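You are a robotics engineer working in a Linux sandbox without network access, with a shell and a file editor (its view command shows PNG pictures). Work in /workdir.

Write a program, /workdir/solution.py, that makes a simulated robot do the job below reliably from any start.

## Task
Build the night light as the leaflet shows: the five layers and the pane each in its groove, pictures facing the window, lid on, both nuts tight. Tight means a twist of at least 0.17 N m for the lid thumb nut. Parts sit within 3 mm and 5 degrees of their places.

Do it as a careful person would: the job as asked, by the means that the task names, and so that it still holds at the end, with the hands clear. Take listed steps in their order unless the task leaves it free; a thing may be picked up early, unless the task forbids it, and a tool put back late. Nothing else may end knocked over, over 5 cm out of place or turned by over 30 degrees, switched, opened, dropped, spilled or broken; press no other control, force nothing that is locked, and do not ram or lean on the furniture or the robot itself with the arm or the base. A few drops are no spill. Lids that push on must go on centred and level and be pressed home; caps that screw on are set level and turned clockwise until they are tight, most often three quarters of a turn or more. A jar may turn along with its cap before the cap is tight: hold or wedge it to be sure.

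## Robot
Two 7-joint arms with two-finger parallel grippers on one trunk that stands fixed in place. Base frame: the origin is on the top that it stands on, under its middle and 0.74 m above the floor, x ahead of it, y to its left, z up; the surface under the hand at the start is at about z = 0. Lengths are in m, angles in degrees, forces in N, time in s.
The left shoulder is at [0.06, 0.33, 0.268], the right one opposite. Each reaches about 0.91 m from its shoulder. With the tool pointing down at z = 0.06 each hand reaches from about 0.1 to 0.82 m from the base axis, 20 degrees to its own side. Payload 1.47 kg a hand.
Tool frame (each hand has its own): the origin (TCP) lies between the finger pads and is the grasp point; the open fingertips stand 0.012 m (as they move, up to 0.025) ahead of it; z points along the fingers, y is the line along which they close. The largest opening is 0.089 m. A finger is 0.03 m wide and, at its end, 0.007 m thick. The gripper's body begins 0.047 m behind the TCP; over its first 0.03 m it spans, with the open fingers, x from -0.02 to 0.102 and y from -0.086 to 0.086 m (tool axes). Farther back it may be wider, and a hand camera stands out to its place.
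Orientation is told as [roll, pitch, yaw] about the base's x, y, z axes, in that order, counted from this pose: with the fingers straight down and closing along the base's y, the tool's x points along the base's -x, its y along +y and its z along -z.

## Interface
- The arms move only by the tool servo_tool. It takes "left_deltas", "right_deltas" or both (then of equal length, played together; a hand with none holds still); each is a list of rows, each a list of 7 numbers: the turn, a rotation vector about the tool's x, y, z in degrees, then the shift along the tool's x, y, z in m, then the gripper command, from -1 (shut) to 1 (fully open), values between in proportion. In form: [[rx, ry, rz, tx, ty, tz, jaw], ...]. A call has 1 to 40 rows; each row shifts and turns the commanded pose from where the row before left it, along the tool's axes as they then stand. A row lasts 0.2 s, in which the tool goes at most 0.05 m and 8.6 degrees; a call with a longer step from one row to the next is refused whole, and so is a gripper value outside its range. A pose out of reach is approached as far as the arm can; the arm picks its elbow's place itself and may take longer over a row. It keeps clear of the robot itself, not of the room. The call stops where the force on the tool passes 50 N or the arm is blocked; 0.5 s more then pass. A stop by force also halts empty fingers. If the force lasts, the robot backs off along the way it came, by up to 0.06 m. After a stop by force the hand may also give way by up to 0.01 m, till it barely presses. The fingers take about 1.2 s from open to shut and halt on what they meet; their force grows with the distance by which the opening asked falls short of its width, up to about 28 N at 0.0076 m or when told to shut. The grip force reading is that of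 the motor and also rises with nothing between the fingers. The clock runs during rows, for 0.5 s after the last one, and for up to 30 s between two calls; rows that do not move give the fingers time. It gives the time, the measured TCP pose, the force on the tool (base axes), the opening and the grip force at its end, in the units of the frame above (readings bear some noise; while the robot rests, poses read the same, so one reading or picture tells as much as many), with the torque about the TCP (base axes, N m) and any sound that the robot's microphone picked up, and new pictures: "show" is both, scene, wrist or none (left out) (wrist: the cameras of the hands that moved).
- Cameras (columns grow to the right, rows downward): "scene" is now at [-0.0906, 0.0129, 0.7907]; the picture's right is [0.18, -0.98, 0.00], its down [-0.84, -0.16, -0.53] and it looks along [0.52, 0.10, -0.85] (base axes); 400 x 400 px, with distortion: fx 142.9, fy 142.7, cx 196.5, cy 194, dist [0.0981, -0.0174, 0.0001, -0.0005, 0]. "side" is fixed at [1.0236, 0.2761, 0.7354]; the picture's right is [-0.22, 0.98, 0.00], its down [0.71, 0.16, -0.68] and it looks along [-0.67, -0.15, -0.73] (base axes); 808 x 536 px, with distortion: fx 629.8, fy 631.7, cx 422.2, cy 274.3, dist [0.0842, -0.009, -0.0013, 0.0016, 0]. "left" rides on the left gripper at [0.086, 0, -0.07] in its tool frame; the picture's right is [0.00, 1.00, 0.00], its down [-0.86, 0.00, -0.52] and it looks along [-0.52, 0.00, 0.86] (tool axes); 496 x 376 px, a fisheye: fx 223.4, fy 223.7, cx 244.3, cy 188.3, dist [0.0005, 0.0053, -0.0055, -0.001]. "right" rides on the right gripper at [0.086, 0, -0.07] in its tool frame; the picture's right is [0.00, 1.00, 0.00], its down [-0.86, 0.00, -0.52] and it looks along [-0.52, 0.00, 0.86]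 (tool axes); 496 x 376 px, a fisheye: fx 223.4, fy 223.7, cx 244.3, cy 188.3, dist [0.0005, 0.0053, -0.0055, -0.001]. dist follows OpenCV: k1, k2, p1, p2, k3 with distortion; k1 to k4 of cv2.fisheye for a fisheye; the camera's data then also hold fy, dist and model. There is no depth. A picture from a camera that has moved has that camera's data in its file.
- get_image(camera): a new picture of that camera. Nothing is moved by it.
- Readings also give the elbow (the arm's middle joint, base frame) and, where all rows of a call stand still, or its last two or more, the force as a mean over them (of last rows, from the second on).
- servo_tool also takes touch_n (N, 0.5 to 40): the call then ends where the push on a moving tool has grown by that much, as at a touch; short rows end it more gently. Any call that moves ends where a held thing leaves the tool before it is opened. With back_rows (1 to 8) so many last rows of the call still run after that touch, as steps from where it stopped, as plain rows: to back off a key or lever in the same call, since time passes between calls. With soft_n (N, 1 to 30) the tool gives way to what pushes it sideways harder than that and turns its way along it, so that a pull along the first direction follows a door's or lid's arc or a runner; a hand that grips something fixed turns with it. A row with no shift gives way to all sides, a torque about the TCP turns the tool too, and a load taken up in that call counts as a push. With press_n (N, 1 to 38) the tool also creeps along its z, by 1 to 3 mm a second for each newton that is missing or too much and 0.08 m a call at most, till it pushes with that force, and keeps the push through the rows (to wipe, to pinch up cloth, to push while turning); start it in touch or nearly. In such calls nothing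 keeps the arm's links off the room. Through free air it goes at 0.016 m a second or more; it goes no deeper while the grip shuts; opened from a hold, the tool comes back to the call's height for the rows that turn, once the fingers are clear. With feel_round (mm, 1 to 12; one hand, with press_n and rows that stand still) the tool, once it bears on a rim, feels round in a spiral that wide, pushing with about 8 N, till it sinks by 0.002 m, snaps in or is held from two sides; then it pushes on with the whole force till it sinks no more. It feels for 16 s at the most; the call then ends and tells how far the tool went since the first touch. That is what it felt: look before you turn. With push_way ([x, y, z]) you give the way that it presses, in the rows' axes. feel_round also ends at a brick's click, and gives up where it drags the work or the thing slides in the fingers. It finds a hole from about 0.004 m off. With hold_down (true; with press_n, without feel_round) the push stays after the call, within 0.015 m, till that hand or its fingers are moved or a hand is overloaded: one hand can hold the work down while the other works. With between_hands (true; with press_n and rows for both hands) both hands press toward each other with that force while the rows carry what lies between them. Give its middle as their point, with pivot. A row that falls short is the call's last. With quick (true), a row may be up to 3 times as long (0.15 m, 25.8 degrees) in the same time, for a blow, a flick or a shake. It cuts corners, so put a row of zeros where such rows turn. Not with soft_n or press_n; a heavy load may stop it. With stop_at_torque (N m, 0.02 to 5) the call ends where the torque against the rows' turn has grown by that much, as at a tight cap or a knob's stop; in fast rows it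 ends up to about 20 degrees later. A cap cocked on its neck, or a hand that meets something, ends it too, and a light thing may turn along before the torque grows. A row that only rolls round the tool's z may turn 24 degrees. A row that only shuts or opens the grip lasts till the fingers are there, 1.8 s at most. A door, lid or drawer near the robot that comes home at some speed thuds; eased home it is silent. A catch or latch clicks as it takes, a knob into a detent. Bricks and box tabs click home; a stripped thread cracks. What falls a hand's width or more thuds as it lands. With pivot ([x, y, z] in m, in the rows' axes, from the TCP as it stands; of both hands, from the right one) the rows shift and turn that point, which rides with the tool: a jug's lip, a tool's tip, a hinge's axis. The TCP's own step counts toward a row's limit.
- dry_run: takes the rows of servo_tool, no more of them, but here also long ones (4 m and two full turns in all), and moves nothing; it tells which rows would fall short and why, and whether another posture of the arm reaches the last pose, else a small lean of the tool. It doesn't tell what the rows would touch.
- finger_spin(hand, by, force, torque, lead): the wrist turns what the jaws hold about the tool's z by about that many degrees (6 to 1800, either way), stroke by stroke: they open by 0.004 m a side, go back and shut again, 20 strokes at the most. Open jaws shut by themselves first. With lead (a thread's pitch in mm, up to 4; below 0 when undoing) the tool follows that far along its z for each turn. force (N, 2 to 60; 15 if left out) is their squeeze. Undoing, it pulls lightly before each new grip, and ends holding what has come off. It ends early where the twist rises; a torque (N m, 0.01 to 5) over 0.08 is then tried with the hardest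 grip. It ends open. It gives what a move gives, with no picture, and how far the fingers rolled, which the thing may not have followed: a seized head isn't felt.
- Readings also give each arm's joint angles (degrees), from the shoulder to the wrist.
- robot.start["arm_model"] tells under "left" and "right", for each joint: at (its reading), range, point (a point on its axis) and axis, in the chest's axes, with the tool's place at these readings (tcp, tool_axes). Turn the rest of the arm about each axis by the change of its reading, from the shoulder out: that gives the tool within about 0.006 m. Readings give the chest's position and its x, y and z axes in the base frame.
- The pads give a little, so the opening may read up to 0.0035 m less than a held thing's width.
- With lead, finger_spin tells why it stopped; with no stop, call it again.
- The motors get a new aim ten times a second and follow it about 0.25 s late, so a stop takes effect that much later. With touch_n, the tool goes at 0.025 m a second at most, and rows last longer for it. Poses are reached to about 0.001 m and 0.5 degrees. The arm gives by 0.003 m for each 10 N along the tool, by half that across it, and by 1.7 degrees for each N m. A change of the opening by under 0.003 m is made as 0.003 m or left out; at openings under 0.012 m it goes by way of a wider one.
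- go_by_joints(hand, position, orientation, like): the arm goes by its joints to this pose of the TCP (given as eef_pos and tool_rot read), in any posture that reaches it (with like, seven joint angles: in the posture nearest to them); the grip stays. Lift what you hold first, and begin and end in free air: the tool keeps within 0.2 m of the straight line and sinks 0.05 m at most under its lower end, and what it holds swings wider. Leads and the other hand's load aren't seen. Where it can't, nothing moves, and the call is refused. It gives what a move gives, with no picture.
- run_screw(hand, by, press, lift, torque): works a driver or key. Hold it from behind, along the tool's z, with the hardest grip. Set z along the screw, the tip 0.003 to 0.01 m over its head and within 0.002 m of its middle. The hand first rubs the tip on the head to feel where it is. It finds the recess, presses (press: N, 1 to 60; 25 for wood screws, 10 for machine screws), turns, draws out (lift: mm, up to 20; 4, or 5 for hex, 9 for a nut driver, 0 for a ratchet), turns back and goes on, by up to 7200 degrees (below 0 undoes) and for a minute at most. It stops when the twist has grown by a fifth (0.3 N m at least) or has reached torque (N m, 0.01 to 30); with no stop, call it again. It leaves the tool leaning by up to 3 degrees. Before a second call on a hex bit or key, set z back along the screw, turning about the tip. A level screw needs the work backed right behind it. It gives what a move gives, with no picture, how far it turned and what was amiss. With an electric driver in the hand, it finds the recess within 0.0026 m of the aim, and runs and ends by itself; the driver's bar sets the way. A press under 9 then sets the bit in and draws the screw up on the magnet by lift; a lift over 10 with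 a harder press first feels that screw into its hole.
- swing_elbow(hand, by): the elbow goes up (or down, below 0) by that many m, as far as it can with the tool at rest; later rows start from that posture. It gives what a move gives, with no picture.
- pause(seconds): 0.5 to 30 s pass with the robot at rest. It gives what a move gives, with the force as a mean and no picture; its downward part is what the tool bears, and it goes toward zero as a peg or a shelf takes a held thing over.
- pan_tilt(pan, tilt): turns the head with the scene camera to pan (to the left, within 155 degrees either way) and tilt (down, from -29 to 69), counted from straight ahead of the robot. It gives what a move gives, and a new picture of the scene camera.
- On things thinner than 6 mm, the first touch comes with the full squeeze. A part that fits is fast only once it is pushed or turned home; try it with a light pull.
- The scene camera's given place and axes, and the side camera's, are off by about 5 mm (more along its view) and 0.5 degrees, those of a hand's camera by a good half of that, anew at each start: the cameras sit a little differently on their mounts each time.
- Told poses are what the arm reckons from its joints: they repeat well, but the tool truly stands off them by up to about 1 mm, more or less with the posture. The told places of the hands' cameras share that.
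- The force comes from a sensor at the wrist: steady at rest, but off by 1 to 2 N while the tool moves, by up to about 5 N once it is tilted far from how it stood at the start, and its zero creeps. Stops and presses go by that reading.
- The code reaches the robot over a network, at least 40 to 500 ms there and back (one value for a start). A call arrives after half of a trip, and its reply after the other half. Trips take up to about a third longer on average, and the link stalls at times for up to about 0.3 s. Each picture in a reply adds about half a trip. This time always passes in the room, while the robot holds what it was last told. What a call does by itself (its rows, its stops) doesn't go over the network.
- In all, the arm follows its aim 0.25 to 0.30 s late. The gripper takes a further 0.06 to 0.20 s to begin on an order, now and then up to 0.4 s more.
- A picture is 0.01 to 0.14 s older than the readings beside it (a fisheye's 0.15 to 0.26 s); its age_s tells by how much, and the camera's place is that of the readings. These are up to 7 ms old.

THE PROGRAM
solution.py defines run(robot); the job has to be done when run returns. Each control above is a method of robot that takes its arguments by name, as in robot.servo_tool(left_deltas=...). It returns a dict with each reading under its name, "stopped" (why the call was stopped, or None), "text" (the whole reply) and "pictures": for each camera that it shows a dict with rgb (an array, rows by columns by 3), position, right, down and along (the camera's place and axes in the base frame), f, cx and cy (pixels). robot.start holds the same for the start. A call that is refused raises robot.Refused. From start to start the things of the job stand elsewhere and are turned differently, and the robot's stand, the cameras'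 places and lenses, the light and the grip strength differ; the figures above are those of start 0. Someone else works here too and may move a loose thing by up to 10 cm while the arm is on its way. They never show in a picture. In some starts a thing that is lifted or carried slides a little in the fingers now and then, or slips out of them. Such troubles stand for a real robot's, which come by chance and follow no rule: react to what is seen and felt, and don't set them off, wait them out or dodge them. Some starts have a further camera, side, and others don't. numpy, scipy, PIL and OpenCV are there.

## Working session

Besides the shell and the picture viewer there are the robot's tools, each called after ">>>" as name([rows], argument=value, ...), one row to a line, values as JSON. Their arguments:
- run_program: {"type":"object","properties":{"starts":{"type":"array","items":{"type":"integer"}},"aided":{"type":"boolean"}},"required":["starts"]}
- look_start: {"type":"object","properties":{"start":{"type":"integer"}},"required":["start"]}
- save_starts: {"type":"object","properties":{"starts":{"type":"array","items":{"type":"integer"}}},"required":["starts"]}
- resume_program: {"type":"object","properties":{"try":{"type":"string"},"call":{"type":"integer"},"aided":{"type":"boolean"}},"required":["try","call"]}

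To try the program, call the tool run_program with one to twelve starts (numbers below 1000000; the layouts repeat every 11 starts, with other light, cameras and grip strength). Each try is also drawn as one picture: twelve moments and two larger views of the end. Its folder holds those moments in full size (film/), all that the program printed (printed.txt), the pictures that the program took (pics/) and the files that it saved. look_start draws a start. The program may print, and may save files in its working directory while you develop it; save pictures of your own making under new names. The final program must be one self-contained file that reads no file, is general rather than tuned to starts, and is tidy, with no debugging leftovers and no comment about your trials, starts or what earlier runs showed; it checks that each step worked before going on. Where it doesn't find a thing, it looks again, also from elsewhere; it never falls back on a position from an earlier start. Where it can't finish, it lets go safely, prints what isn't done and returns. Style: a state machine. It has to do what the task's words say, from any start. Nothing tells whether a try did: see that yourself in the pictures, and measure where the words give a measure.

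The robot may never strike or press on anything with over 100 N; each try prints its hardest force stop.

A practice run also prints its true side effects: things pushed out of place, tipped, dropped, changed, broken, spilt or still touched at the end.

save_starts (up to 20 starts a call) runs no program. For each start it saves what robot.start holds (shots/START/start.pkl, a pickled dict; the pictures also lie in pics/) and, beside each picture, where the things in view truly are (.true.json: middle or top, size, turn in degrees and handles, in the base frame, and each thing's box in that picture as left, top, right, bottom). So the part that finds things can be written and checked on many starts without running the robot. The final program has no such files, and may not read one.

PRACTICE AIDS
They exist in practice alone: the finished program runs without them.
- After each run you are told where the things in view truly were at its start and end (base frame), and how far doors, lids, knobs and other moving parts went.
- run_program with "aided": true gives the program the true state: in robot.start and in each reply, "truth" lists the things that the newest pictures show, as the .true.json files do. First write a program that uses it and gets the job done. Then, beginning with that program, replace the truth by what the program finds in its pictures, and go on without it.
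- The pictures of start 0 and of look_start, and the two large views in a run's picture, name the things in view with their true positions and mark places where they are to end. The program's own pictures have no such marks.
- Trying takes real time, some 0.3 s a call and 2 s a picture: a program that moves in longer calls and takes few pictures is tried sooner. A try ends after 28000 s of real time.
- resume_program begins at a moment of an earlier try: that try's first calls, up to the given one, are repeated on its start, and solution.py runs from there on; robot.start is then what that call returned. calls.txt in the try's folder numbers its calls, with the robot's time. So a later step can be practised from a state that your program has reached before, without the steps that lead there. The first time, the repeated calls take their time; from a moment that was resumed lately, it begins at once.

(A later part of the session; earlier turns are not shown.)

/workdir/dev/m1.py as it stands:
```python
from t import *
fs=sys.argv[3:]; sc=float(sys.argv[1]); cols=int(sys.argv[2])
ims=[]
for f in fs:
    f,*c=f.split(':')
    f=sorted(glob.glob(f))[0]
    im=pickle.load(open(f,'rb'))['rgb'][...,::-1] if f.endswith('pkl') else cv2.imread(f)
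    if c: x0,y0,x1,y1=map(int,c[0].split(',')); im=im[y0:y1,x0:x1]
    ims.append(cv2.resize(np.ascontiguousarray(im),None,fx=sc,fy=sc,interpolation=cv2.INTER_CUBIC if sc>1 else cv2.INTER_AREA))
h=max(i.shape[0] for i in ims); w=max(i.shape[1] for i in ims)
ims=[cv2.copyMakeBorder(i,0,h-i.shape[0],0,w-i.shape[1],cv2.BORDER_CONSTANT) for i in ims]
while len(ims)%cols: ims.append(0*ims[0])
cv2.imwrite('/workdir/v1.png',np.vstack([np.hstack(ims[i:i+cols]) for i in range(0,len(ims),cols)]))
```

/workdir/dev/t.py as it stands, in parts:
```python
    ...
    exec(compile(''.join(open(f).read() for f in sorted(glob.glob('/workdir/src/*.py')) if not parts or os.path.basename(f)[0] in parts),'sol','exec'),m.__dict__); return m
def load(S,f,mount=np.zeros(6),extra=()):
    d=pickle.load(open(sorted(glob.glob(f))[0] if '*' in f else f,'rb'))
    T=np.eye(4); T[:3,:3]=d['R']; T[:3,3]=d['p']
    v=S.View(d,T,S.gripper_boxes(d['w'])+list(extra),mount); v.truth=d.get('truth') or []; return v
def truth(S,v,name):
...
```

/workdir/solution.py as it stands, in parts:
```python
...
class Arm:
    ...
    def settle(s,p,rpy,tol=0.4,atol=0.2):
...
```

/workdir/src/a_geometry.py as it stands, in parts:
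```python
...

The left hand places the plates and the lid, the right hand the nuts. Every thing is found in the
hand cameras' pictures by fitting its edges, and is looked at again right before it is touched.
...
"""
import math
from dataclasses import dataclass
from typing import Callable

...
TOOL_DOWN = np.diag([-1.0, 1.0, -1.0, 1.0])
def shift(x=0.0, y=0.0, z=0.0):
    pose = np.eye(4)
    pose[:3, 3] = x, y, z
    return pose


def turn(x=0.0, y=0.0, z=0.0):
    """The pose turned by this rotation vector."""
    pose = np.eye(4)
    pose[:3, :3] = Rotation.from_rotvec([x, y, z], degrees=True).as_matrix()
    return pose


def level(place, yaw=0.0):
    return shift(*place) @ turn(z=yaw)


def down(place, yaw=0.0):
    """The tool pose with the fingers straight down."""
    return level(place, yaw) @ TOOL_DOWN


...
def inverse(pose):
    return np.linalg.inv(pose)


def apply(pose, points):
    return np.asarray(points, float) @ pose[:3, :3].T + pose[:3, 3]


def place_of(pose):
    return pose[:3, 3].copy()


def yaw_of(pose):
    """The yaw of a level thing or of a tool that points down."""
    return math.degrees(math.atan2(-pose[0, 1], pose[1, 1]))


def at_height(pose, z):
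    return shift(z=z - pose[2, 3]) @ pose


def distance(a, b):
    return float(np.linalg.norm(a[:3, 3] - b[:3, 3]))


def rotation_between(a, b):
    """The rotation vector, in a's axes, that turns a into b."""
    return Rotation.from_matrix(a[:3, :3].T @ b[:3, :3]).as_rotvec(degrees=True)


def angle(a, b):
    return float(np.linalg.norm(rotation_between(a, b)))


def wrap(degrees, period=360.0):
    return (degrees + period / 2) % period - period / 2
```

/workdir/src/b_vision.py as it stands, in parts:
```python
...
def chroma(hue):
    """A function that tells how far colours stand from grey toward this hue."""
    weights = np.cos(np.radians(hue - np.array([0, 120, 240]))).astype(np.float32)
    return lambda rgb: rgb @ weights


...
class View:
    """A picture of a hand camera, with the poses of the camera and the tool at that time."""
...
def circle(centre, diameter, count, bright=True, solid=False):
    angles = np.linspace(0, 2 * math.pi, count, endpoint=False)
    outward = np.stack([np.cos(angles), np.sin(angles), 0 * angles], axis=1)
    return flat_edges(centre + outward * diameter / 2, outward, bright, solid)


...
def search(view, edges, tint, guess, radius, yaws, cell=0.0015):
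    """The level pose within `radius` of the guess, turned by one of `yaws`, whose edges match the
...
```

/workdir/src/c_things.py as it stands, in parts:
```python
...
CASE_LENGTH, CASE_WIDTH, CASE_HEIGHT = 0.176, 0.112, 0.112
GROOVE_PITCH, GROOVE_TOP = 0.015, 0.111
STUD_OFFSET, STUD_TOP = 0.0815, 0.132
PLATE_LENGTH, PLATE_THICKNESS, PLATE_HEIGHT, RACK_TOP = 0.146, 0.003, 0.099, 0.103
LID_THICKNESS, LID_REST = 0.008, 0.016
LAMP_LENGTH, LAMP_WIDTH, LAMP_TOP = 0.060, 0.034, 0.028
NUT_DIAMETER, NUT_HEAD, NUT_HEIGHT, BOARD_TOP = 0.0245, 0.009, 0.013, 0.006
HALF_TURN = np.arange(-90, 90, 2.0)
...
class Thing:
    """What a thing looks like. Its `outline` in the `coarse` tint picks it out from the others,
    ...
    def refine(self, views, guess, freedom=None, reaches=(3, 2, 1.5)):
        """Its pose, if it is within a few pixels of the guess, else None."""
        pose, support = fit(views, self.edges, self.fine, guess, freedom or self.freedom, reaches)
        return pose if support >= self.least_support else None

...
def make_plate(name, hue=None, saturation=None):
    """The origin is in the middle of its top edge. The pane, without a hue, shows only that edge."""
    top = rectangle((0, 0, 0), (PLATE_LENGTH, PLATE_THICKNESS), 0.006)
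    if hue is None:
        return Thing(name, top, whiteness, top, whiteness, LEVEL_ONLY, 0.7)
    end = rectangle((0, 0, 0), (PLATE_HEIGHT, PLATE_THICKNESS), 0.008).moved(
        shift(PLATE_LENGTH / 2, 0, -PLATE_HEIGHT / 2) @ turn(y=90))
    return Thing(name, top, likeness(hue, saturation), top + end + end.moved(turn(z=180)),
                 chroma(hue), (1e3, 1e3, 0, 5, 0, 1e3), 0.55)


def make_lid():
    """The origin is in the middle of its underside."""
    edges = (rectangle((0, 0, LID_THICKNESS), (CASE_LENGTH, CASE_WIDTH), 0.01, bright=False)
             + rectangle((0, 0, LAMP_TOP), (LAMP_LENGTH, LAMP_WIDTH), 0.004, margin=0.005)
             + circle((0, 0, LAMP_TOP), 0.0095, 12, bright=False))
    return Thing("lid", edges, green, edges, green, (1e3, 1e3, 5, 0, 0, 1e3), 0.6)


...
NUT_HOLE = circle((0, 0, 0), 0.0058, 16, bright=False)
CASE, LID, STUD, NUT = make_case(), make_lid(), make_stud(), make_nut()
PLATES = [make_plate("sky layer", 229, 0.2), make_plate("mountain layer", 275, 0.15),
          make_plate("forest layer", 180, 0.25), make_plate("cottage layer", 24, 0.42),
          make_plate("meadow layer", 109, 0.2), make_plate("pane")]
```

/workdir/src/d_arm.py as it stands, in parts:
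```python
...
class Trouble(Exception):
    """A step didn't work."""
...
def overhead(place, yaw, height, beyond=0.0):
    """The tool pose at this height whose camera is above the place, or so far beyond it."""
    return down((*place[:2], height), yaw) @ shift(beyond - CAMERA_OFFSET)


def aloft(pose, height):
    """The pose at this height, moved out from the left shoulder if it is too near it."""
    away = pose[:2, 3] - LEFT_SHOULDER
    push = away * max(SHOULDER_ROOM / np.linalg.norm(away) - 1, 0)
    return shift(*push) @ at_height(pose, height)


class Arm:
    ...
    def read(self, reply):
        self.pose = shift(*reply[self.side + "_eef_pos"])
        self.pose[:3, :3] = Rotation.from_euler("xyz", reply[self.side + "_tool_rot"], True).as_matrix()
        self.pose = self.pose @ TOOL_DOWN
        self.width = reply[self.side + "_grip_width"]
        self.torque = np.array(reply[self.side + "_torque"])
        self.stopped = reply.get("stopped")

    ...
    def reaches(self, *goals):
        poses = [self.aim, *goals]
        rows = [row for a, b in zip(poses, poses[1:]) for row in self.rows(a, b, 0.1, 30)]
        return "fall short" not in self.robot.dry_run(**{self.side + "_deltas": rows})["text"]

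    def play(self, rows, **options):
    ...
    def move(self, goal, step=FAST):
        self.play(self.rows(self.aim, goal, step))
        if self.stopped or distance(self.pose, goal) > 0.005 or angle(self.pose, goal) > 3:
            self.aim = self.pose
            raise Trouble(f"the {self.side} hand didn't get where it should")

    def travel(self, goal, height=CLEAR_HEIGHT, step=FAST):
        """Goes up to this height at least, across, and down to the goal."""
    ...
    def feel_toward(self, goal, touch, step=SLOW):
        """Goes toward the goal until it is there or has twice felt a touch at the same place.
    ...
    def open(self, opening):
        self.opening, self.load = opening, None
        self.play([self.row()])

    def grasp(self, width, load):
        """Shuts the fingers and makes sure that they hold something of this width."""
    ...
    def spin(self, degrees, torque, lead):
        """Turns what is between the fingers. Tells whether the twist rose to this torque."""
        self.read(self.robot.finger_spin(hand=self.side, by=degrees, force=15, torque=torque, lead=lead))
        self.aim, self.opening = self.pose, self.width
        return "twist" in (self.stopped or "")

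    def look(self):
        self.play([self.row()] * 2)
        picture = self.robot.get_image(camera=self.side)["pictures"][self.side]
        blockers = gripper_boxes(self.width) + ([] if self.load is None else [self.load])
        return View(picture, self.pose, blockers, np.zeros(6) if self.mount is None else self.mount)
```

```bash
cd /workdir; python - <<'E'
s=open('src/c_things.py').read()
s=s.replace('circle((0, 0, LAMP_TOP), 0.0095, 12, bright=False)','circle((0, 0, LAMP_TOP + 0.001), 0.01, 12, bright=False)')
s=s.replace('''    if hue is None:
        return Thing(name, top, whiteness, top, whiteness, LEVEL_ONLY, 0.7)
''','''    if hue is None:
        top.side[:, 0] = 0
        return Thing(name, top, whiteness, top, whiteness, LEVEL_ONLY, 0.7)
''')
open('src/c_things.py','w').write(s)
s=open('src/a_geometry.py').read()
s=s.replace('from typing import Callable','from enum import Enum, auto\nfrom typing import Callable').replace('The left hand places the plates and the lid, the right hand the nuts.','The left hand places the plates, the right hand the lid and the nuts.')
open('src/a_geometry.py','w').write(s)
E
cat > src/e_bench.py <<'E'


# ---------------------------------------------------------------------------------------- bench

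PARKING = {"left": down((0.5, 0.42, 0.33), 180), "right": down((0.42, -0.33, 0.42))}
# Where a hand looks round from: its place, and how far it is turned toward its own side.
VANTAGES = [((0.42, 0.15, 0.34), 90), ((0.6, 0.13, 0.3), 180), ((0.3, 0.15, 0.3), 180),
            ((0.45, 0.24, 0.3), 0)]
# Views of the case that tell how a camera sits: its place over the case, and the hand's turn.
MOUNT_VIEWS = [((0.04, 0.0, 0.22), 180), ((0.05, 0.07, 0.22), 180), ((0.05, -0.07, 0.22), 180),
               ((0.03, 0.0, 0.28), 135), ((-0.05, 0.0, 0.22), 90), ((0.05, 0.0, 0.22), 90),
               ((-0.04, 0.0, 0.22), 0)]
SMALL_TURNS = np.arange(-30, 31, 2.0)
MOVED_BY = 0.12  # how far from where it was last seen a thing is looked for first


class Bench:
    """What all steps share: the arms, the pictures of the table and the pose of the case."""

    def __init__(self, robot):
        self.left, self.right = Arm(robot, "left"), Arm(robot, "right")
        self.arm = None
        self.views = []
        self.case = None
        self.lid_on = False
        self.plates_front = None

    def park(self, arm):
        arm.travel(PARKING[arm.side])

    def use(self, arm):
        """Makes room for this arm and has it ready, with its camera's mount measured."""
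        if self.arm is not arm:
            self.park(self.right if arm is self.left else self.left)
            self.arm = arm
        if arm.mount is None:
            self.measure_mount()
        return arm

    def look_round(self):
        """Yields new pictures of the table from one vantage after another."""
        self.views = []
        for place, yaw in VANTAGES:
            self.arm.travel(down(place, self.arm.sign * yaw))
            self.views.append(self.arm.look())
            yield self.views[-1]

    def sightings(self, thing, height, last_seen=None, yaws=HALF_TURN):
        """Yields poses that a thing may have: the last known one, those in the pictures at hand,
        then those in new pictures."""
        if last_seen is not None:
            yield last_seen
        for view in itertools.chain(self.views, self.look_round()):
            pose = thing.find(view, level((*view.tool[:2, 3], height)), 0.27, yaws)
            if pose is not None:
                yield pose

    def close_in(self, thing, pose, viewpoint, yaws=SMALL_TURNS):
        """Takes the camera to its viewpoint for a thing that was seen at this pose, until the thing
        is found where it is expected. Returns its pose and that picture."""
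        for _ in range(4):
            goal = viewpoint(pose)
            self.arm.travel(goal)
            view = self.arm.look()
            pose = thing.find(view, upright(pose), MOVED_BY, yaws)
            if pose is None:
                break
            if distance(viewpoint(pose), goal) < 0.006 and angle(viewpoint(pose), goal) < 3:
                return pose, view
        return None, None

    def locate(self, thing, sightings, viewpoint, yaws=SMALL_TURNS):
        for sighting in sightings:
            pose, view = self.close_in(thing, sighting, viewpoint, yaws)
            if pose is not None:
                return pose, view
        raise Trouble(f"the {thing.name} isn't to be seen")

    def case_top(self):
        """What shows of the case from above, and how high that thing's origin is."""
        return (LID, CASE_HEIGHT) if self.lid_on else (CASE, 0.0)

    def sight_case(self, view):
        """Updates the pose of the case from this picture."""
        thing, height = self.case_top()
        pose = thing.find(view, at_height(self.case, height), MOVED_BY, SMALL_TURNS)
        if pose is None:
            raise Trouble("the case isn't where it was")
        self.case = at_height(pose, 0.0)

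    def locate_case(self):
        """Finds the case and returns a picture of it from above."""
        thing, height = self.case_top()
        last_seen = None if self.case is None else at_height(self.case, height)
        pose, view = self.locate(thing, self.sightings(thing, height, last_seen),
                                 lambda pose: overhead(place_of(pose), 180, 0.22, 0.04))
        pose = at_height(pose, 0.0)
        if self.case is None:
            self.case = window_forward(view, pose)
        else:
            self.case = turned_like(pose, self.case)
        return view

    def measure_mount(self):
        """Measures how the camera truly sits on the hand, from several views of the case."""
        arm = self.arm
        arm.open(FULL_OPENING)
        views = [self.locate_case()]
        thing, height = self.case_top()
        for (x, y, z), yaw in MOUNT_VIEWS[1:]:
            arm.travel(overhead(place_of(self.case) + (x, y, 0), arm.sign * yaw, z))
            views.append(arm.look())
        pose = at_height(self.case, height)
        seeds = [fit([view], thing.edges, thing.fine,
                     search(view, thing.outline, thing.coarse, pose, 0.02, np.arange(-4, 5)),
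                     (1e3, 1e3, 5, 0, 0, 1e3))[0] for view in views]
        mount = np.zeros(6)
        pose, support = fit(views, thing.edges, thing.fine, pose, reaches=(2, 2, 1.5), mount=mount,
                            seeds=seeds)
        if support < thing.least_support:
            raise Trouble("the pictures of the case don't agree")
        arm.mount, self.case = mount, at_height(pose, 0.0)

    def clears_case(self, pose):
        """Whether the gripper and its camera stay off the case at this tool pose."""
        xs, ys = np.meshgrid(np.linspace(-0.03, 0.102, 12), np.linspace(-1, 1, 9))
        body = np.dstack([xs, ys * np.where(xs < 0.04, 0.075, 0.035), np.full_like(xs, -0.047)])
        fingers = [(x, y, 0.02) for x in (-0.015, 0.015) for y in (-0.04, 0, 0.04)]
        points = apply(inverse(self.case) @ pose, np.vstack([body.reshape(-1, 3), fingers]))
        room = (CASE_LENGTH / 2 + 0.005, CASE_WIDTH / 2 + 0.005, CASE_HEIGHT + LAMP_TOP)
        return not np.any(np.all(np.abs(points) < room, axis=1))
E
cat > src/f_steps.py <<'E'


# ---------------------------------------------------------------------------------------- steps

class State(Enum):
    NEXT = auto()
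    FIND = auto()
    PICK = auto()
    AIM = auto()
    PLACE = auto()
    RUN_DOWN = auto()
    TIGHTEN = auto()
    CHECK = auto()
    FINISH = auto()
    DONE = auto()


class Step:
    """Takes one part to its place. A method for each state does its work and returns the next."""
    carry_height = CLEAR_HEIGHT

    def __init__(self, bench, thing, name):
        self.bench, self.thing, self.name = bench, thing, name
        self.pose = None  # where the part was last seen
        self.hold = None  # the tool's pose for taking it
        self.grip = None  # its pose in the tool's frame
        self.goal = None  # the tool's pose with the part in its place

    @property
    def arm(self):
        return self.bench.arm

    def take(self, width, load):
        """Goes down to the hold and grasps the part, which the fingers centre between them."""
        arm = self.arm
        if not arm.feel_toward(self.hold, touch=4, step=0.005):
            raise Trouble("the fingers met something on their way down")
        arm.grasp(width, load)
        x, _, z = place_of(inverse(arm.pose) @ self.pose)
        nominal = inverse(self.hold) @ upright(self.pose)
        self.grip = shift(x, 0, z) @ turn(*rotation_between(np.eye(4), nominal))

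    def measure_grip(self, view, freedom):
        """Corrects the part's pose in the hand from this picture."""
        seen = self.thing.refine([view], view.tool @ self.grip, freedom, (6, 3, 2, 1.5))
        if seen is not None:
            self.grip = inverse(view.tool) @ seen

    def raised(self, lift):
        return shift(z=lift) @ self.goal


class PlateStep(Step):
    carry_height = 0.25
    HOLD_HEIGHT = 0.007  # of the TCP over the top edge
    LOAD = ((-0.075, -0.003, 0.004), (0.075, 0.003, 0.11))

    def __init__(self, bench, groove):
        super().__init__(bench, PLATES[groove], PLATES[groove].name)
        self.seat = shift(0, (groove - 2.5) * GROOVE_PITCH, GROOVE_TOP)

    def tool_yaw(self, pose):
        """The hand's yaw for a plate at this pose: the way round that suits it and the case."""
        yaws = yaw_of(pose), yaw_of(self.bench.case)
        return yaws[0] + min((0, 180), key=lambda half: max(
            abs(wrap(yaw + half - self.arm.middle_yaw)) for yaw in yaws))

    def viewpoint(self, pose, beyond=0.04):
        return overhead(place_of(pose), self.tool_yaw(pose), pose[2, 3] + 0.085, beyond)

    def find_front(self, sky):
        """The sky's pose with +y toward the side that shows the moon."""
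        face = np.dstack(np.meshgrid(np.linspace(-0.06, 0.06, 80), 0, np.linspace(-0.06, -0.01, 20)))
        face = face.reshape(1, -1, 3)
        counts = []
        for side in (1, -1):
            self.arm.travel(self.viewpoint(sky @ shift(y=side * 0.06)))
            yellow = chroma(50)(self.arm.look().colours(apply(sky, face)))
            counts.append(np.sum(yellow > np.median(yellow) + 40))
        return sky if counts[0] >= counts[1] else sky @ turn(z=180)

    def find(self):
        bench = self.bench
        arm = bench.use(bench.left)
        arm.open(0.024)
        front = bench.plates_front if bench.plates_front is not None else bench.case
        sightings = (turned_like(pose, front) for pose in bench.sightings(self.thing, RACK_TOP, self.pose))
        pose, view = bench.locate(self.thing, sightings, self.viewpoint)
        if bench.plates_front is None:
            pose = bench.plates_front = self.find_front(upright(pose))
        arm.travel(self.viewpoint(pose, 0.136))
        self.pose = self.thing.refine([view, arm.look()], pose, reaches=(6, 4, 2, 1.5))
        if self.pose is None:
            raise Trouble(f"the {self.name} isn't standing as it seemed")
        return State.PICK

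    def pick(self):
        """A plate that leans in its slot is taken above its foot, so that the fingers right it."""
        arm = self.arm
        foot = apply(self.pose, (0, 0, -PLATE_HEIGHT + 0.006))
        self.hold = down((*foot[:2], self.pose[2, 3] + self.HOLD_HEIGHT), self.tool_yaw(self.pose))
        arm.travel(shift(z=0.03) @ self.hold)
        arm.settle(shift(z=0.024) @ self.hold, [(-0.07, 0, 0.1), (0.07, 0, 0.1)], 0.0006)
        self.take(PLATE_THICKNESS, self.LOAD)
        arm.move(at_height(self.hold, self.carry_height), GENTLE)
        return State.AIM

    def aim(self):
        bench, arm = self.bench, self.arm
        corners = apply(self.grip, [(end * PLATE_LENGTH / 2, 0, -PLATE_HEIGHT) for end in (-1, 1)])
        for _ in range(3):
            self.goal = bench.case @ self.seat @ inverse(self.grip)
            arm.travel(at_height(self.goal, self.carry_height), self.carry_height, 0.02)
            expected = bench.case
            bench.sight_case(arm.look())
            if distance(bench.case, expected) < 0.004 and angle(bench.case, expected) < 3:
                break
        self.goal = bench.case @ self.seat @ inverse(self.grip)
        arm.move(self.raised(PLATE_HEIGHT + 0.012), GENTLE)
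        view = arm.look()
        bench.sight_case(view)
        self.measure_grip(view, (3, 1, 0, 0.5, 0, 0.5))
        self.goal = bench.case @ self.seat @ inverse(self.grip)
        arm.settle(self.raised(PLATE_HEIGHT + 0.009), corners, 0.0005)
        return State.PLACE

    def place(self):
        """The fingers can't follow the plate all the way; it drops the last bit in its groove."""
        arm = self.arm
        arm.feel_toward(self.raised(0.012), touch=4, step=0.005)
        if arm.height > self.raised(PLATE_HEIGHT / 2)[2, 3]:
            raise Trouble(f"the {self.name} didn't enter its groove")
        arm.open(0.008)
        arm.move(at_height(arm.aim, CLEAR_HEIGHT), 0.02)
        return State.CHECK

    def check(self):
        bench, arm = self.bench, self.arm
        arm.travel(self.viewpoint(bench.case @ self.seat))
        view = arm.look()
        bench.sight_case(view)
        seat = bench.case @ self.seat
        seen = self.thing.refine([view], seat, (1e3, 1e3, 10, 0, 0, 1e3), (5, 3, 2, 1.5))
        if seen is None or distance(seen, seat) > 0.003:
            raise Trouble(f"the {self.name} isn't home in its groove")
        return State.NEXT


class LidStep(Step):
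    carry_height = 0.2
    HOLD_HEIGHT = LAMP_TOP + 0.005
    LOAD = ((-0.092, -0.06, 0.02), (0.092, 0.06, 0.036))

    def __init__(self, bench):
        super().__init__(bench, LID, "lid")

    def hold_for(self, pose):
        """A reachable tool pose at the lamp box that keeps the camera off the case."""
        for half in (0, 180):
            hold = down(apply(pose, (0, 0, self.HOLD_HEIGHT)), wrap(yaw_of(pose), 180) + half)
            on_case = pose[2, 3] > CASE_HEIGHT / 2
            if (on_case or self.bench.clears_case(hold)) and self.arm.reaches(aloft(hold, 0.2), hold):
                return hold
        raise Trouble("the lid is out of reach")

    def find(self):
        bench = self.bench
        bench.lid_on = False
        arm = bench.use(bench.right)
        arm.open(0.06)
        self.pose, _ = bench.locate(LID, bench.sightings(LID, LID_REST, self.pose), lambda pose: overhead(
            place_of(pose), yaw_of(self.hold_for(pose)), max(CLEAR_HEIGHT, pose[2, 3] + 0.1), 0.03))
        return State.PICK

    def pick(self):
        arm = self.arm
        self.hold = self.hold_for(self.pose)
        arm.travel(shift(z=0.04) @ self.hold)
        self.pose = LID.find(arm.look(), self.pose, 0.01, np.arange(-4, 5, 2))
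        if self.pose is None:
            raise Trouble("the lid isn't where it was")
        self.hold = down(apply(self.pose, (0, 0, self.HOLD_HEIGHT)),
                         yaw_of(turned_like(self.pose, self.hold)))
        self.take(LAMP_WIDTH, self.LOAD)
        arm.move(aloft(self.hold, self.carry_height), GENTLE)
        return State.AIM

    def goal_now(self):
        """The tool's pose with the lid on the case, the way round that needs the least turning."""
        goal = at_height(self.bench.case, CASE_HEIGHT) @ inverse(self.grip)
        options = goal, at_height(self.bench.case, CASE_HEIGHT) @ turn(z=180) @ inverse(self.grip)
        return min(options, key=lambda pose: abs(wrap(yaw_of(pose) - self.arm.middle_yaw - 30)))

    def aim(self):
        """The lid hides the case from above, so the case is looked at from beside it."""
        bench, arm = self.bench, self.arm
        aside = at_height(self.goal_now(), 0.22) @ shift(-0.04)
        arm.travel(shift(y=0.14) @ aside, self.carry_height, 0.02)
        bench.sight_case(arm.look())
        self.goal = self.goal_now()
        arm.travel(self.raised(0.04), self.carry_height, 0.02)
        self.measure_grip(arm.look(), (5, 1, 5, 0.3, 0.3, 0.5))
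        self.goal = self.goal_now()
        arm.settle(self.raised(0.028), apply(self.grip, [(-STUD_OFFSET, 0, 0), (STUD_OFFSET, 0, 0)]))
        return State.PLACE

    def place(self):
        arm = self.arm
        arm.feel_toward(self.raised(-0.006), touch=4)
        if arm.height > self.raised(0.014)[2, 3]:
            raise Trouble("the lid didn't go onto the studs")
        arm.open(0.05)
        arm.move(at_height(arm.aim, self.carry_height), 0.02)
        return State.CHECK

    def check(self):
        bench, arm = self.bench, self.arm
        seat = at_height(bench.case, CASE_HEIGHT)
        arm.travel(overhead(place_of(seat), yaw_of(self.goal), 0.21, 0.07))
        view = arm.look()
        self.pose = LID.find(view, seat, MOVED_BY, SMALL_TURNS)
        if self.pose is None or abs(self.pose[2, 3] - CASE_HEIGHT) > 0.003:
            raise Trouble("the lid doesn't lie flat on the case")
        for end in (-1, 1):
            if STUD.find(view, self.pose @ shift(end * STUD_OFFSET, 0, STUD_TOP - CASE_HEIGHT), 0.002, [0]) is None:
                raise Trouble("a stud doesn't show through the lid")
        bench.case, bench.lid_on = at_height(self.pose, 0.0), True
        return State.NEXT


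class NutStep(Step):
    HOLD_HEIGHT = 0.0135
    LOAD = ((-0.013, -0.013, 0.012), (0.013, 0.013, 0.032))
    THREAD_START, SEATED = 0.137, 0.133  # heights of its top
    PITCH, TWIST = 1.0, 0.21  # mm and N m

    def __init__(self, bench, end, name):
        super().__init__(bench, NUT, name)
        self.end = end
        self.stud = None

    def hold_for(self, pose):
        """A reachable tool pose at the nut that keeps the camera off the case."""
        for yaw in (0, -90, -45, -135, 180, 135):
            hold = down(apply(pose, (0, 0, self.HOLD_HEIGHT)), yaw)
            path = overhead(place_of(pose), yaw, CLEAR_HEIGHT), aloft(hold, CLEAR_HEIGHT), hold
            if self.bench.clears_case(hold) and self.arm.reaches(*path):
                return hold
        raise Trouble("the nut is out of reach")

    def find(self):
        bench = self.bench
        arm = bench.use(bench.right)
        arm.open(0.05)
        sightings = bench.sightings(NUT, BOARD_TOP + NUT_HEIGHT, self.pose, [0])
        self.pose, self.view = bench.locate(NUT, sightings, lambda pose: overhead(
            place_of(pose), yaw_of(self.hold_for(pose)), CLEAR_HEIGHT), [0])
        return State.PICK

    def pick(self):
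        arm = self.arm
        self.hold = self.hold_for(self.pose)
        arm.travel(shift(z=0.035) @ self.hold)
        seen = NUT.refine([self.view, arm.look()], self.pose, (1e3, 1e3, 1e3, 0, 0, 0), (10, 5, 2, 1.5))
        if seen is None:
            raise Trouble("the nut isn't where it was")
        self.pose = seen
        self.hold = down(apply(seen, (0, 0, self.HOLD_HEIGHT)), yaw_of(self.hold))
        arm.settle(shift(z=0.015) @ self.hold, [(0, 0, 0.02)])
        self.take(NUT_DIAMETER, self.LOAD)
        arm.move(shift(z=0.04) @ self.hold, GENTLE)
        arm.move(aloft(self.hold, CLEAR_HEIGHT), GENTLE)
        return State.AIM

    def stud_guess(self):
        return self.bench.case @ shift(self.end * STUD_OFFSET, 0, STUD_TOP)

    def tool_yaw(self):
        """The yaw that has the camera over the stud while the fingers are over the lid."""
        return yaw_of(self.bench.case) + (180 if self.end > 0 else 0)

    def aim(self):
        bench, arm = self.bench, self.arm
        for _ in range(3):
            expected = self.stud_guess()
            arm.travel(overhead(place_of(expected), self.tool_yaw(), 0.185), step=0.02)
            view = arm.look()
            bench.sight_case(view)
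            if distance(self.stud_guess(), expected) < 0.004:
                break
        self.stud = STUD.find(view, self.stud_guess(), 0.003, [0])
        if self.stud is None:
            raise Trouble("the stud isn't to be seen")
        seen, _ = fit([view], NUT_HOLE, green, view.tool @ self.grip, (0, 0, 5, 0, 0, 0), (6, 3, 1.5))
        self.grip = inverse(view.tool) @ seen
        tool = down((0, 0, 0), self.tool_yaw())
        self.goal = shift(*place_of(at_height(self.stud, self.THREAD_START)) - apply(tool, place_of(self.grip))) @ tool
        arm.travel(self.raised(0.02), step=0.02)
        arm.settle(self.raised(0.013), [apply(self.grip, (0, 0, -NUT_HEIGHT))], 0.0003)
        return State.PLACE

    def place(self):
        arm = self.arm
        arm.feel_toward(self.raised(-0.004), touch=3, step=0.002)
        if arm.height > self.raised(0.0072)[2, 3]:
            raise Trouble("the nut didn't go onto its stud")
        arm.open(0.034)
        return State.RUN_DOWN

    def run_down(self):
        arm = self.arm
        arm.move(down((*self.stud[:2, 3], self.THREAD_START + self.HOLD_HEIGHT), yaw_of(arm.pose)), SLOW)
        if not arm.spin(1800, 0.1, self.PITCH):
            raise Trouble("the nut doesn't run down its thread")
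        return State.TIGHTEN

    def tighten(self):
        arm = self.arm
        arm.grasp(NUT_DIAMETER, None)
        rest = arm.torque[2]
        arm.play([arm.row(0, 0, 1.5, 0, 0, 0)] * 30, stop_at_torque=self.TWIST)
        twist = arm.torque[2] - rest
        arm.open(0.04)
        arm.move(at_height(arm.aim, CLEAR_HEIGHT), 0.02)
        return State.CHECK

    def check(self):
        bench, arm = self.bench, self.arm
        place = place_of(arm.pose)
        first = arm.look()
        arm.travel(overhead(place, yaw_of(arm.pose), CLEAR_HEIGHT))
        seen = NUT.refine([first, arm.look()], level((*place[:2], self.SEATED)), (1e3, 1e3, 1e3, 0, 0, 0), (8, 4, 2, 1.5))
        self.seen = seen
        return State.NEXT
E
cat > src/g_machine.py <<'E'


# -------------------------------------------------------------------------------- state machine

MOST_TROUBLES = 5  # for one part


class Machine:
    def __init__(self, robot):
        self.robot = robot
        self.bench = Bench(robot)
        self.steps = [PlateStep(self.bench, groove) for groove in range(len(PLATES))]
        self.steps += [LidStep(self.bench), NutStep(self.bench, 1, "first nut"),
                       NutStep(self.bench, -1, "second nut")]
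        self.troubles = 0

    def run(self):
        state = State.FIND
        while state is not State.DONE:
            try:
                state = self.handler(state)()
            except (Trouble, self.robot.Refused) as trouble:
                state = self.recover(state, trouble)

    def handler(self, state):
        owner = self if state in (State.NEXT, State.FINISH) else self.steps[0]
        return getattr(owner, state.name.lower())

    def next(self):
        self.steps.pop(0)
        self.troubles = 0
        return State.FIND if self.steps else State.FINISH

    def recover(self, state, trouble):
        if state is State.FINISH:
            return State.DONE
        print(f"{self.steps[0].name}, {state.name}: {trouble}")
        self.troubles += 1
        if self.troubles > MOST_TROUBLES:
            return State.FINISH
        arm = self.bench.arm
        return State.AIM if arm is not None and arm.load is not None else State.FIND

    def finish(self):
        if self.steps:
            print("Not done:", ", ".join(step.name for step in self.steps))
        self.bench.park(self.bench.arm)
        return State.DONE


def run(robot):
    Machine(robot).run()
E
python - <<'E'
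s=open('/workdir/src/a_geometry.py').read()
s=s.replace('import math\n','import itertools\nimport math\n')
s=s.replace('def distance(a, b):','''def upright(pose):
    return level(place_of(pose), yaw_of(pose))


def turned_like(pose, other):
    """The pose, or the pose turned half round, whichever is turned more like the other."""
    return pose if pose[:3, 1] @ other[:3, 1] > 0 else pose @ turn(z=180)


def distance(a, b):''')
open('/workdir/src/a_geometry.py','w').write(s)
s=open('/workdir/src/c_things.py').read()
s+='''

def window_forward(view, case):
    """The case's pose with +y toward the long wall that looks least like its rim."""
    def shade(points):
        colours = view.colours(apply(case, np.reshape(points, (1, -1, 3))))[0]
        return np.median(colours / colours.sum(axis=1, keepdims=True), axis=0)

    rim = shade([(x, y, CASE_HEIGHT) for x in (-STUD_OFFSET, STUD_OFFSET) for y in (-0.04, -0.02, 0.02, 0.04)])
    walls = [shade([(x, side * 0.052, z) for x in (-0.04, -0.02, 0, 0.02, 0.04) for z in (0.05, 0.06, 0.07, 0.08)])
             for side in (1, -1)]
    front, back = (np.linalg.norm(wall - rim) for wall in walls)
    return case if front > back else case @ turn(z=180)
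'''
open('/workdir/src/c_things.py','w').write(s)
E
cat > dev/debug.py <<'E'


# ==== DEBUG (development only) ====
import pickle as _pk, time as _tm, traceback as _tb
np.set_printoptions(precision=2, suppress=True, linewidth=200)
_LOG = open('log.txt', 'w'); _N = [0]; _T = {}; _NOW = [0.0, 0]; _KEEP = True
def _log(*a): print('%6.1f #%d' % tuple(_NOW), *a, file=_LOG, flush=True)
def _p(T):
    if T is None: return 'None'
    return '%s y%.1f r%s' % (np.round(T[:3, 3] * 1000, 1), yaw_of(T), np.round(np.degrees(np.arcsin(T[2, :2])), 1))
def _truth(tr):
    for i, t in enumerate(tr or []):
        if 'centre' not in t: continue
        v = (tuple(t['centre']), t.get('yaw'), t.get('tilt'))
        if 'nut' in t['name']:
            v = (v[0], v[2])
            if v not in _T: _T[v] = 1; _log('      TRUTH nut', *v)
        elif _T.get(t['name']) != v:
            if t['name'] not in _T or 'layer' not in t['name'] and 'pane' not in t['name'] or abs(_T[t['name']][0][2] - v[0][2]) > 0.0005 or v[2] != _T[t['name']][2] or abs(v[0][2]-0.062)>0.002: _log('      TRUTH', t['name'], *v)
            _T[t['name']] = v
class _Robot:
    def __init__(s, r): s._r = r; s.start = r.start; s.Refused = r.Refused; s.reply = r.start; _truth(r.start.get('truth'))
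    def __getattr__(s, n):
        def call(**k):
            _NOW[1] += 1; r = getattr(s._r, n)(**k); _NOW[0] = r.get('time_s', _NOW[0]); s.reply = r
            if r.get('stopped') or n == 'finger_spin':
                h = k.get('hand') or ('left' if 'left_deltas' in k else 'right')
                _log('    stop', r[h + '_eef_pos'], r[h + '_tool_rot'], 'F', r[h + '_force'], r[h + '_torque'], 'w', r[h + '_grip_width'], 'J7', r[h + '_joint angles'][6], r['text'].split('head pan')[1][20:].strip().replace('\n', ' | ')[:170])
            _truth(r.get('truth')); return r
        return call
def _wrap(cls, name, after):
    f = getattr(cls, name) if cls else globals()[name]
    def g(*a, **k):
        r = f(*a, **k); after(r, *a, **k); return r
    setattr(cls, name, g) if cls else globals().__setitem__(name, g)
def _saw(v, arm):
    _N[0] += 1; v.n = _N[0]; d = dict(arm.robot.reply['pictures'][arm.side])
    d.update(p=arm.pose[:3, 3], R=arm.pose[:3, :3], w=arm.width, truth=arm.robot.reply.get('truth'), mount=arm.mount, load=arm.load)
    if _KEEP: _pk.dump(d, open('v%03d.pkl' % _N[0], 'wb'))
    _log('  look', _N[0], arm.side, _p(arm.pose))
_wrap(Arm, 'look', _saw)
_NAMES = {id(t.edges): t.name for t in [CASE, LID, STUD, NUT, *PLATES]}
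_wrap(None, 'fit', lambda r, V, E, *a, **k: _log('    fit', _NAMES.get(id(E), '?'), [v.n for v in V], _p(r[0]), 'sup %.2f' % r[1], k.get('mount', '')))
_wrap(Arm, 'settle', lambda r, arm, goal, pts, *a: _log('    settled', np.round((apply(arm.pose, pts) - apply(goal, pts))[:, :2].ravel() * 1000, 1), _p(arm.pose)))
_wrap(Arm, 'feel_toward', lambda r, arm, goal, *a, **k: _log('    felt', r, _p(arm.pose), 'goal z %.1f' % (1000 * goal[2, 3])))
_wrap(Arm, 'open', lambda r, arm, w: _log('    jaws', w, arm.width, 'T', arm.torque))
for _n in ('take', 'measure_grip'): _wrap(Step, _n, lambda r, s, *a, **k: _log('    grip', np.round(place_of(s.grip) * 1000, 2), np.round(wrap(Rotation.from_matrix((TOOL_DOWN @ s.grip)[:3, :3]).as_euler('xyz', degrees=True), 180), 2)))
_h = Machine.handler
def _handler(s, state):
    _log(s.steps[0].name if s.steps else '', state.name); return _h(s, state)
Machine.handler = _handler
_wrap(Machine, 'recover', lambda r, s, state, t: _log('TROUBLE', t, '->', r.name))
def run(robot):
    Machine(_Robot(robot)).run(); _log('END cpu %.0f' % _tm.process_time())
E
cat > mk.sh <<'E'
#!/bin/sh
# mk.sh [extra dev files]: builds solution.py
cd /workdir; cat src/*.py "$@" > solution.py; python -c "import solution"
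E
chmod +x mk.sh; ./mk.sh dev/debug.py; wc -l solution.py
```

```text
1161 solution.py
```

>>> run_program(starts=[1,2,9], aided=true)

```text
start 1: the program ran to its end; ended at 123 s after 81 calls; force stops 0; side effects: none; picture: runs/017_start1/film.png
truly, at the start (base frame, m): night light case middle [0.439, 0.173, 0.066], turned -179.0 degrees; sky layer middle [0.665, 0.138, 0.054], turned -179.0 degrees; mountain layer middle [0.667, 0.024, 0.054], turned -179.0 degrees; forest layer middle [0.664, 0.214, 0.054], turned -179.0 degrees; cottage layer middle [0.666, 0.062, 0.054], turned -179.0 degrees; meadow layer middle [0.664, 0.176, 0.054], turned -179.0 degrees; night light pane middle [0.666, 0.1, 0.054], turned -179.0 degrees; lamp lid middle [0.222, 0.099, 0.03], turned -179.0 degrees; lid thumb nut middle [0.261, 0.209, 0.013], turned 91.0 degrees; lid thumb nut middle [0.181, 0.208, 0.013], turned 91.0 degrees; night light leaflet middle [0.32, -0.144, 0.133], turned 171.0 degrees; lamp lid board middle [0.221, 0.144, 0.008], turned -179.0 degrees; layer rack middle [0.665, 0.119, 0.008], turned -179.0 degrees
truly, at the end (base frame, m): night light case middle [0.439, 0.173, 0.066], turned -179.0 degrees; sky layer middle [0.44, 0.135, 0.062], turned 1.0 degrees; mountain layer middle [0.667, 0.024, 0.054], turned -179.0 degrees; forest layer middle [0.664, 0.214, 0.054], turned -179.0 degrees; cottage layer middle [0.666, 0.062, 0.054], turned -179.0 degrees; meadow layer middle [0.664, 0.176, 0.054], turned -179.0 degrees; night light pane middle [0.666, 0.1, 0.054], turned -179.0 degrees; lamp lid middle [0.222, 0.099, 0.03], turned -179.0 degrees; lid thumb nut middle [0.261, 0.209, 0.013], turned 91.0 degrees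; lid thumb nut middle [0.181, 0.208, 0.013], turned 91.0 degrees; night light leaflet middle [0.32, -0.144, 0.133], turned 171.0 degrees
mountain layer, FIND: the left hand didn't get where it should
mountain layer, FIND: the left hand didn't get where it should
mountain layer, FIND: the left hand didn't get where it should
mountain layer, FIND: the left hand didn't get where it should
mountain layer, FIND: the left hand didn't get where it should
mountain layer, FIND: the left hand didn't get where it should
Not done: mountain layer, forest layer, cottage layer, meadow layer, pane, lid, first nut, second nut

start 2: the program ran to its end; ended at 112 s after 77 calls; force stops 0; side effects: none; picture: runs/017_start2/film.png
truly, at the start (base frame, m): night light case middle [0.456, 0.124, 0.066], turned 165.0 degrees; sky layer middle [0.67, 0.134, 0.054], turned 180.0 degrees; mountain layer middle [0.67, 0.02, 0.054], turned -180.0 degrees; forest layer middle [0.67, 0.21, 0.054], turned 180.0 degrees; cottage layer middle [0.67, 0.058, 0.054], turned 180.0 degrees; meadow layer middle [0.67, 0.172, 0.054], turned 180.0 degrees; night light pane middle [0.67, 0.096, 0.054], turned 180.0 degrees; lamp lid middle [0.166, 0.101, 0.03], turned 169.0 degrees; lid thumb nut middle [0.226, 0.201, 0.013], turned 79.0 degrees; lid thumb nut middle [0.148, 0.217, 0.013], turned 79.0 degrees; night light leaflet middle [0.355, -0.159, 0.133], turned 167.0 degrees; lamp lid board middle [0.175, 0.145, 0.008], turned 169.0 degrees
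truly, at the end (base frame, m): night light case middle [0.457, 0.124, 0.066], turned 165.0 degrees; sky layer middle [0.446, 0.088, 0.062], turned -16.0 degrees; mountain layer middle [0.67, 0.02, 0.054], turned -180.0 degrees; forest layer middle [0.67, 0.21, 0.054], turned -180.0 degrees; cottage layer middle [0.67, 0.058, 0.054], turned -180.0 degrees; meadow layer middle [0.67, 0.172, 0.054], turned -180.0 degrees; night light pane middle [0.67, 0.096, 0.054], turned -180.0 degrees; lamp lid middle [0.166, 0.101, 0.03], turned 169.0 degrees; lid thumb nut middle [0.226, 0.201, 0.013], turned 79.0 degrees; lid thumb nut middle [0.148, 0.217, 0.013], turned 79.0 degrees; night light leaflet middle [0.355, -0.159, 0.133], turned 167.0 degrees
mountain layer, FIND: the left hand didn't get where it should
mountain layer, FIND: the left hand didn't get where it should
mountain layer, FIND: the left hand didn't get where it should
mountain layer, FIND: the left hand didn't get where it should
mountain layer, FIND: the left hand didn't get where it should
mountain layer, FIND: the left hand didn't get where it should
Not done: mountain layer, forest layer, cottage layer, meadow layer, pane, lid, first nut, second nut

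start 9: the program ran to its end; ended at 124 s after 82 calls; force stops 0; side effects: none; picture: runs/017_start9/film.png
truly, at the start (base frame, m): night light case middle [0.451, 0.111, 0.066], turned 155.0 degrees; sky layer middle [0.67, 0.134, 0.054], turned 180.0 degrees; mountain layer middle [0.67, 0.02, 0.054], turned -180.0 degrees; forest layer middle [0.67, 0.21, 0.054], turned 180.0 degrees; cottage layer middle [0.67, 0.058, 0.054], turned 180.0 degrees; meadow layer middle [0.67, 0.172, 0.054], turned 180.0 degrees; night light pane middle [0.67, 0.096, 0.054], turned 180.0 degrees; lamp lid middle [0.183, 0.108, 0.03], turned 173.0 degrees; lid thumb nut middle [0.237, 0.212, 0.013], turned 83.0 degrees; lid thumb nut middle [0.158, 0.222, 0.013], turned 83.0 degrees; night light leaflet middle [0.307, -0.126, 0.133], turned 178.0 degrees; lamp lid board middle [0.189, 0.152, 0.008], turned 173.0 degrees
truly, at the end (base frame, m): night light case middle [0.451, 0.111, 0.066], turned 155.0 degrees; sky layer middle [0.435, 0.077, 0.062], turned -25.0 degrees; mountain layer middle [0.67, 0.02, 0.054], turned 180.0 degrees; forest layer middle [0.67, 0.21, 0.054], turned 180.0 degrees; cottage layer middle [0.67, 0.058, 0.054], turned 180.0 degrees; meadow layer middle [0.67, 0.172, 0.054], turned 180.0 degrees; night light pane middle [0.67, 0.096, 0.054], turned 180.0 degrees; lamp lid middle [0.183, 0.108, 0.03], turned 173.0 degrees; lid thumb nut middle [0.237, 0.212, 0.013], turned 83.0 degrees; lid thumb nut middle [0.158, 0.222, 0.013], turned 83.0 degrees; night light leaflet middle [0.307, -0.126, 0.133], turned 178.0 degrees
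mountain layer, FIND: the left hand didn't get where it should
mountain layer, FIND: the left hand didn't get where it should
mountain layer, FIND: the left hand didn't get where it should
mountain layer, FIND: the left hand didn't get where it should
mountain layer, FIND: the left hand didn't get where it should
mountain layer, FIND: the left hand didn't get where it should
Not done: mountain layer, forest layer, cottage layer, meadow layer, pane, lid, first nut, second nut
```

```bash
cd /workdir; cut -c1-200 runs/017_start2/log.txt | grep -v "TRUTH" | head -90
```

```text
   0.0 #0 sky layer FIND
   2.8 #2     jaws 0.0887 0.0887 T [0.02 0.   0.  ]
   7.8 #6   look 1 left [420.  149.9 340.7] y89.8 r[0.  0.2]
   7.8 #6     fit case [1] [454.9 124.5   0. ] y-15.5 r[0. 0.] sup 0.79 
  14.6 #10   look 2 left [408.5 124.3 220.2] y-179.9 r[0.  0.2]
  14.6 #10     fit case [2] [455.9 122.    0. ] y-15.7 r[0. 0.] sup 0.63 
  16.9 #13   look 3 left [420.2 191.9 220.1] y-179.9 r[0.  0.2]
  19.4 #16   look 4 left [419.9  51.6 219.9] y-179.9 r[0.  0.2]
  22.3 #19   look 5 left [425.1 182.5 279.6] y135.1 r[-0.1 -0.2]
  26.2 #23   look 6 left [406.  207.8 220. ] y89.8 r[-0.  -0.2]
  28.6 #26   look 7 left [506.3 207.2 220. ] y89.8 r[-0.  -0.2]
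  32.7 #29   look 8 left [501.8 121.8 220. ] y0.1 r[-0.2  0. ]
  32.7 #29     fit case [2] [456.3 121.6  -2.3] y-15.7 r[0. 0.] sup 0.85 
  32.7 #29     fit case [3] [456.1 121.4  -2.4] y-15.7 r[0. 0.] sup 0.93 
  32.7 #29     fit case [4] [456.4 122.3  -2.5] y-15.6 r[0. 0.] sup 0.79 
  32.7 #29     fit case [5] [454.7 122.9  -2.7] y-15.6 r[0. 0.] sup 0.87 
  32.7 #29     fit case [6] [454.4 124.8  -2.2] y-15.6 r[0. 0.] sup 0.93 
  32.7 #29     fit case [7] [454.1 125.   -2.3] y-15.5 r[0. 0.] sup 0.83 
  32.7 #29     fit case [8] [458.  126.7  -2.1] y-15.6 r[0. 0.] sup 0.94 
  32.7 #29     fit case [2, 3, 4, 5, 6, 7, 8] [457.1 124.2   0. ] y-15.4 r[0. 0.] sup 0.76 [-2.89  0.07 -2.29 -0.11  0.13 -0.12]
  35.1 #30     jaws 0.024 0.0239 T [-0.01  0.07  0.  ]
  35.1 #30     fit sky layer [1] [667.9 134.9 103. ] y0.2 r[0.  0.5] sup 0.93 
  43.4 #34   look 9 left [621.3 134.3 188. ] y-179.9 r[0.2 0. ]
  43.4 #34     fit sky layer [9] [670.8 134.2 103. ] y0.1 r[-0.   0.1] sup 1.00 
  45.7 #37   look 10 left [625.  194.2 188.4] y-179.9 r[ 0.2 -0.1]
  48.0 #40   look 11 left [624.4  73.7 188.4] y-179.9 r[0.2 0. ]
  54.6 #43   look 12 left [620.9 134.3 188.2] y-0.0 r[0. 0.]
  54.6 #43     fit sky layer [9, 12] [671.  134.5 103. ] y179.9 r[ 0.  -0.4] sup 0.90 
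  54.6 #43 sky layer PICK
  57.9 #46     settled [ 0.4  0.1  0.4 -0.1] [671.2 135.2 134. ] y-0.0 r[-0.1  0. ]
  59.6 #47     felt True [671.2 135.  110.3] y-0.0 r[0. 0.] goal z 110.0
  61.0 #48     jaws 0.0 0.0029 T [ 0.   -0.01 -0.01]
  61.0 #48     grip [0.24 0.   7.3 ] [-0.  0.  0.]
  64.4 #49 sky layer AIM
  70.4 #52   look 13 left [446.7  88.2 250.7] y164.3 r[-0.  -0.1]
  70.4 #52     fit case [13] [456.8 124.6   0. ] y-15.5 r[0. 0.] sup 0.92 
  72.9 #55   look 14 left [446.7  88.1 229.8] y164.3 r[-0.  -0.1]
  72.9 #55     fit case [14] [456.8 124.7   0. ] y-15.5 r[0. 0.] sup 0.97 
  72.9 #55     fit sky layer [14] [446.9  88.  222.5] y-15.7 r[-0.   0.1] sup 0.00 
  72.9 #55     grip [0.24 0.   7.3 ] [-0.  0.  0.]
  77.7 #58     settled [ 0.3 -0.4  0.5  0.3] [446.9  88.6 225.9] y164.8 r[0. 0.]
  77.7 #58 sky layer PLACE
  82.4 #59     felt True [446.4  88.4 129.7] y164.3 r[-0.1  0. ] goal z 130.3
  83.7 #60     jaws 0.008 0.0079 T [0.   0.03 0.  ]
  84.9 #61 sky layer CHECK
  87.0 #64   look 15 left [402.6 100.6 196.1] y164.3 r[0. 0.]
  87.0 #64     fit case [15] [456.8 124.4   0. ] y-15.4 r[0. 0.] sup 0.91 
  87.0 #64     fit sky layer [15] [447.1  88.  112.8] y-15.5 r[0. 0.] sup 1.00 
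  87.0 #64 sky layer NEXT
  87.0 #64 mountain layer FIND
  88.5 #65     jaws 0.024 0.0239 T [ 0.    0.07 -0.01]
  88.5 #65     fit mountain layer [1] [670.3  20.9 103. ] y-0.3 r[-0.  -1.1] sup 0.95 
  94.2 #66 TROUBLE the left hand didn't get where it should -> FIND
  94.2 #66 mountain layer FIND
  95.0 #67     jaws 0.024 0.0239 T [ 0.02  0.03 -0.01]
  95.0 #67     fit mountain layer [1] [670.3  20.9 103. ] y-0.3 r[-0.  -1.1] sup 0.95 
  96.8 #68 TROUBLE the left hand didn't get where it should -> FIND
  96.8 #68 mountain layer FIND
  97.6 #69     jaws 0.024 0.0239 T [-0.01  0.03 -0.01]
  97.6 #69     fit mountain layer [1] [670.3  20.9 103. ] y-0.3 r[-0.  -1.1] sup 0.95 
  99.3 #70 TROUBLE the left hand didn't get where it should -> FIND
  99.3 #70 mountain layer FIND
 100.2 #71     jaws 0.024 0.0239 T [ 0.   -0.03 -0.01]
 100.2 #71     fit mountain layer [1] [670.3  20.9 103. ] y-0.3 r[-0.  -1.1] sup 0.95 
 101.9 #72 TROUBLE the left hand didn't get where it should -> FIND
 101.9 #72 mountain layer FIND
 102.7 #73     jaws 0.024 0.0239 T [0.03 0.04 0.  ]
 102.7 #73     fit mountain layer [1] [670.3  20.9 103. ] y-0.3 r[-0.  -1.1] sup 0.95 
 104.5 #74 TROUBLE the left hand didn't get where it should -> FIND
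 104.5 #74 mountain layer FIND
 105.3 #75     jaws 0.024 0.0239 T [-0.01  0.04 -0.01]
 105.3 #75     fit mountain layer [1] [670.3  20.9 103. ] y-0.3 r[-0.  -1.1] sup 0.95 
 106.9 #76 TROUBLE the left hand didn't get where it should -> FINISH
 106.9 #76 mountain layer FINISH
 112.2 #77 END cpu 10
```

```bash
cd /workdir/dev; python - <<'E'
s=open('t.py').read()
s=s.replace("def load(S,f,mount=np.zeros(6),extra=()):","def load(S,f,mount=None,extra=()):")
s=s.replace("    v=S.View(d,T,","    if mount is None: mount=d.get('mount') if d.get('mount') is not None else np.zeros(6)\n    if d.get('load') is not None: extra=[d['load']]\n    v=S.View(d,T,")
open('t.py','w').write(s)
E
R=../runs/017_start2; python m1.py 1.5 2 $R/v010.pkl $R/v011.pkl
```

```text
(no output)
```

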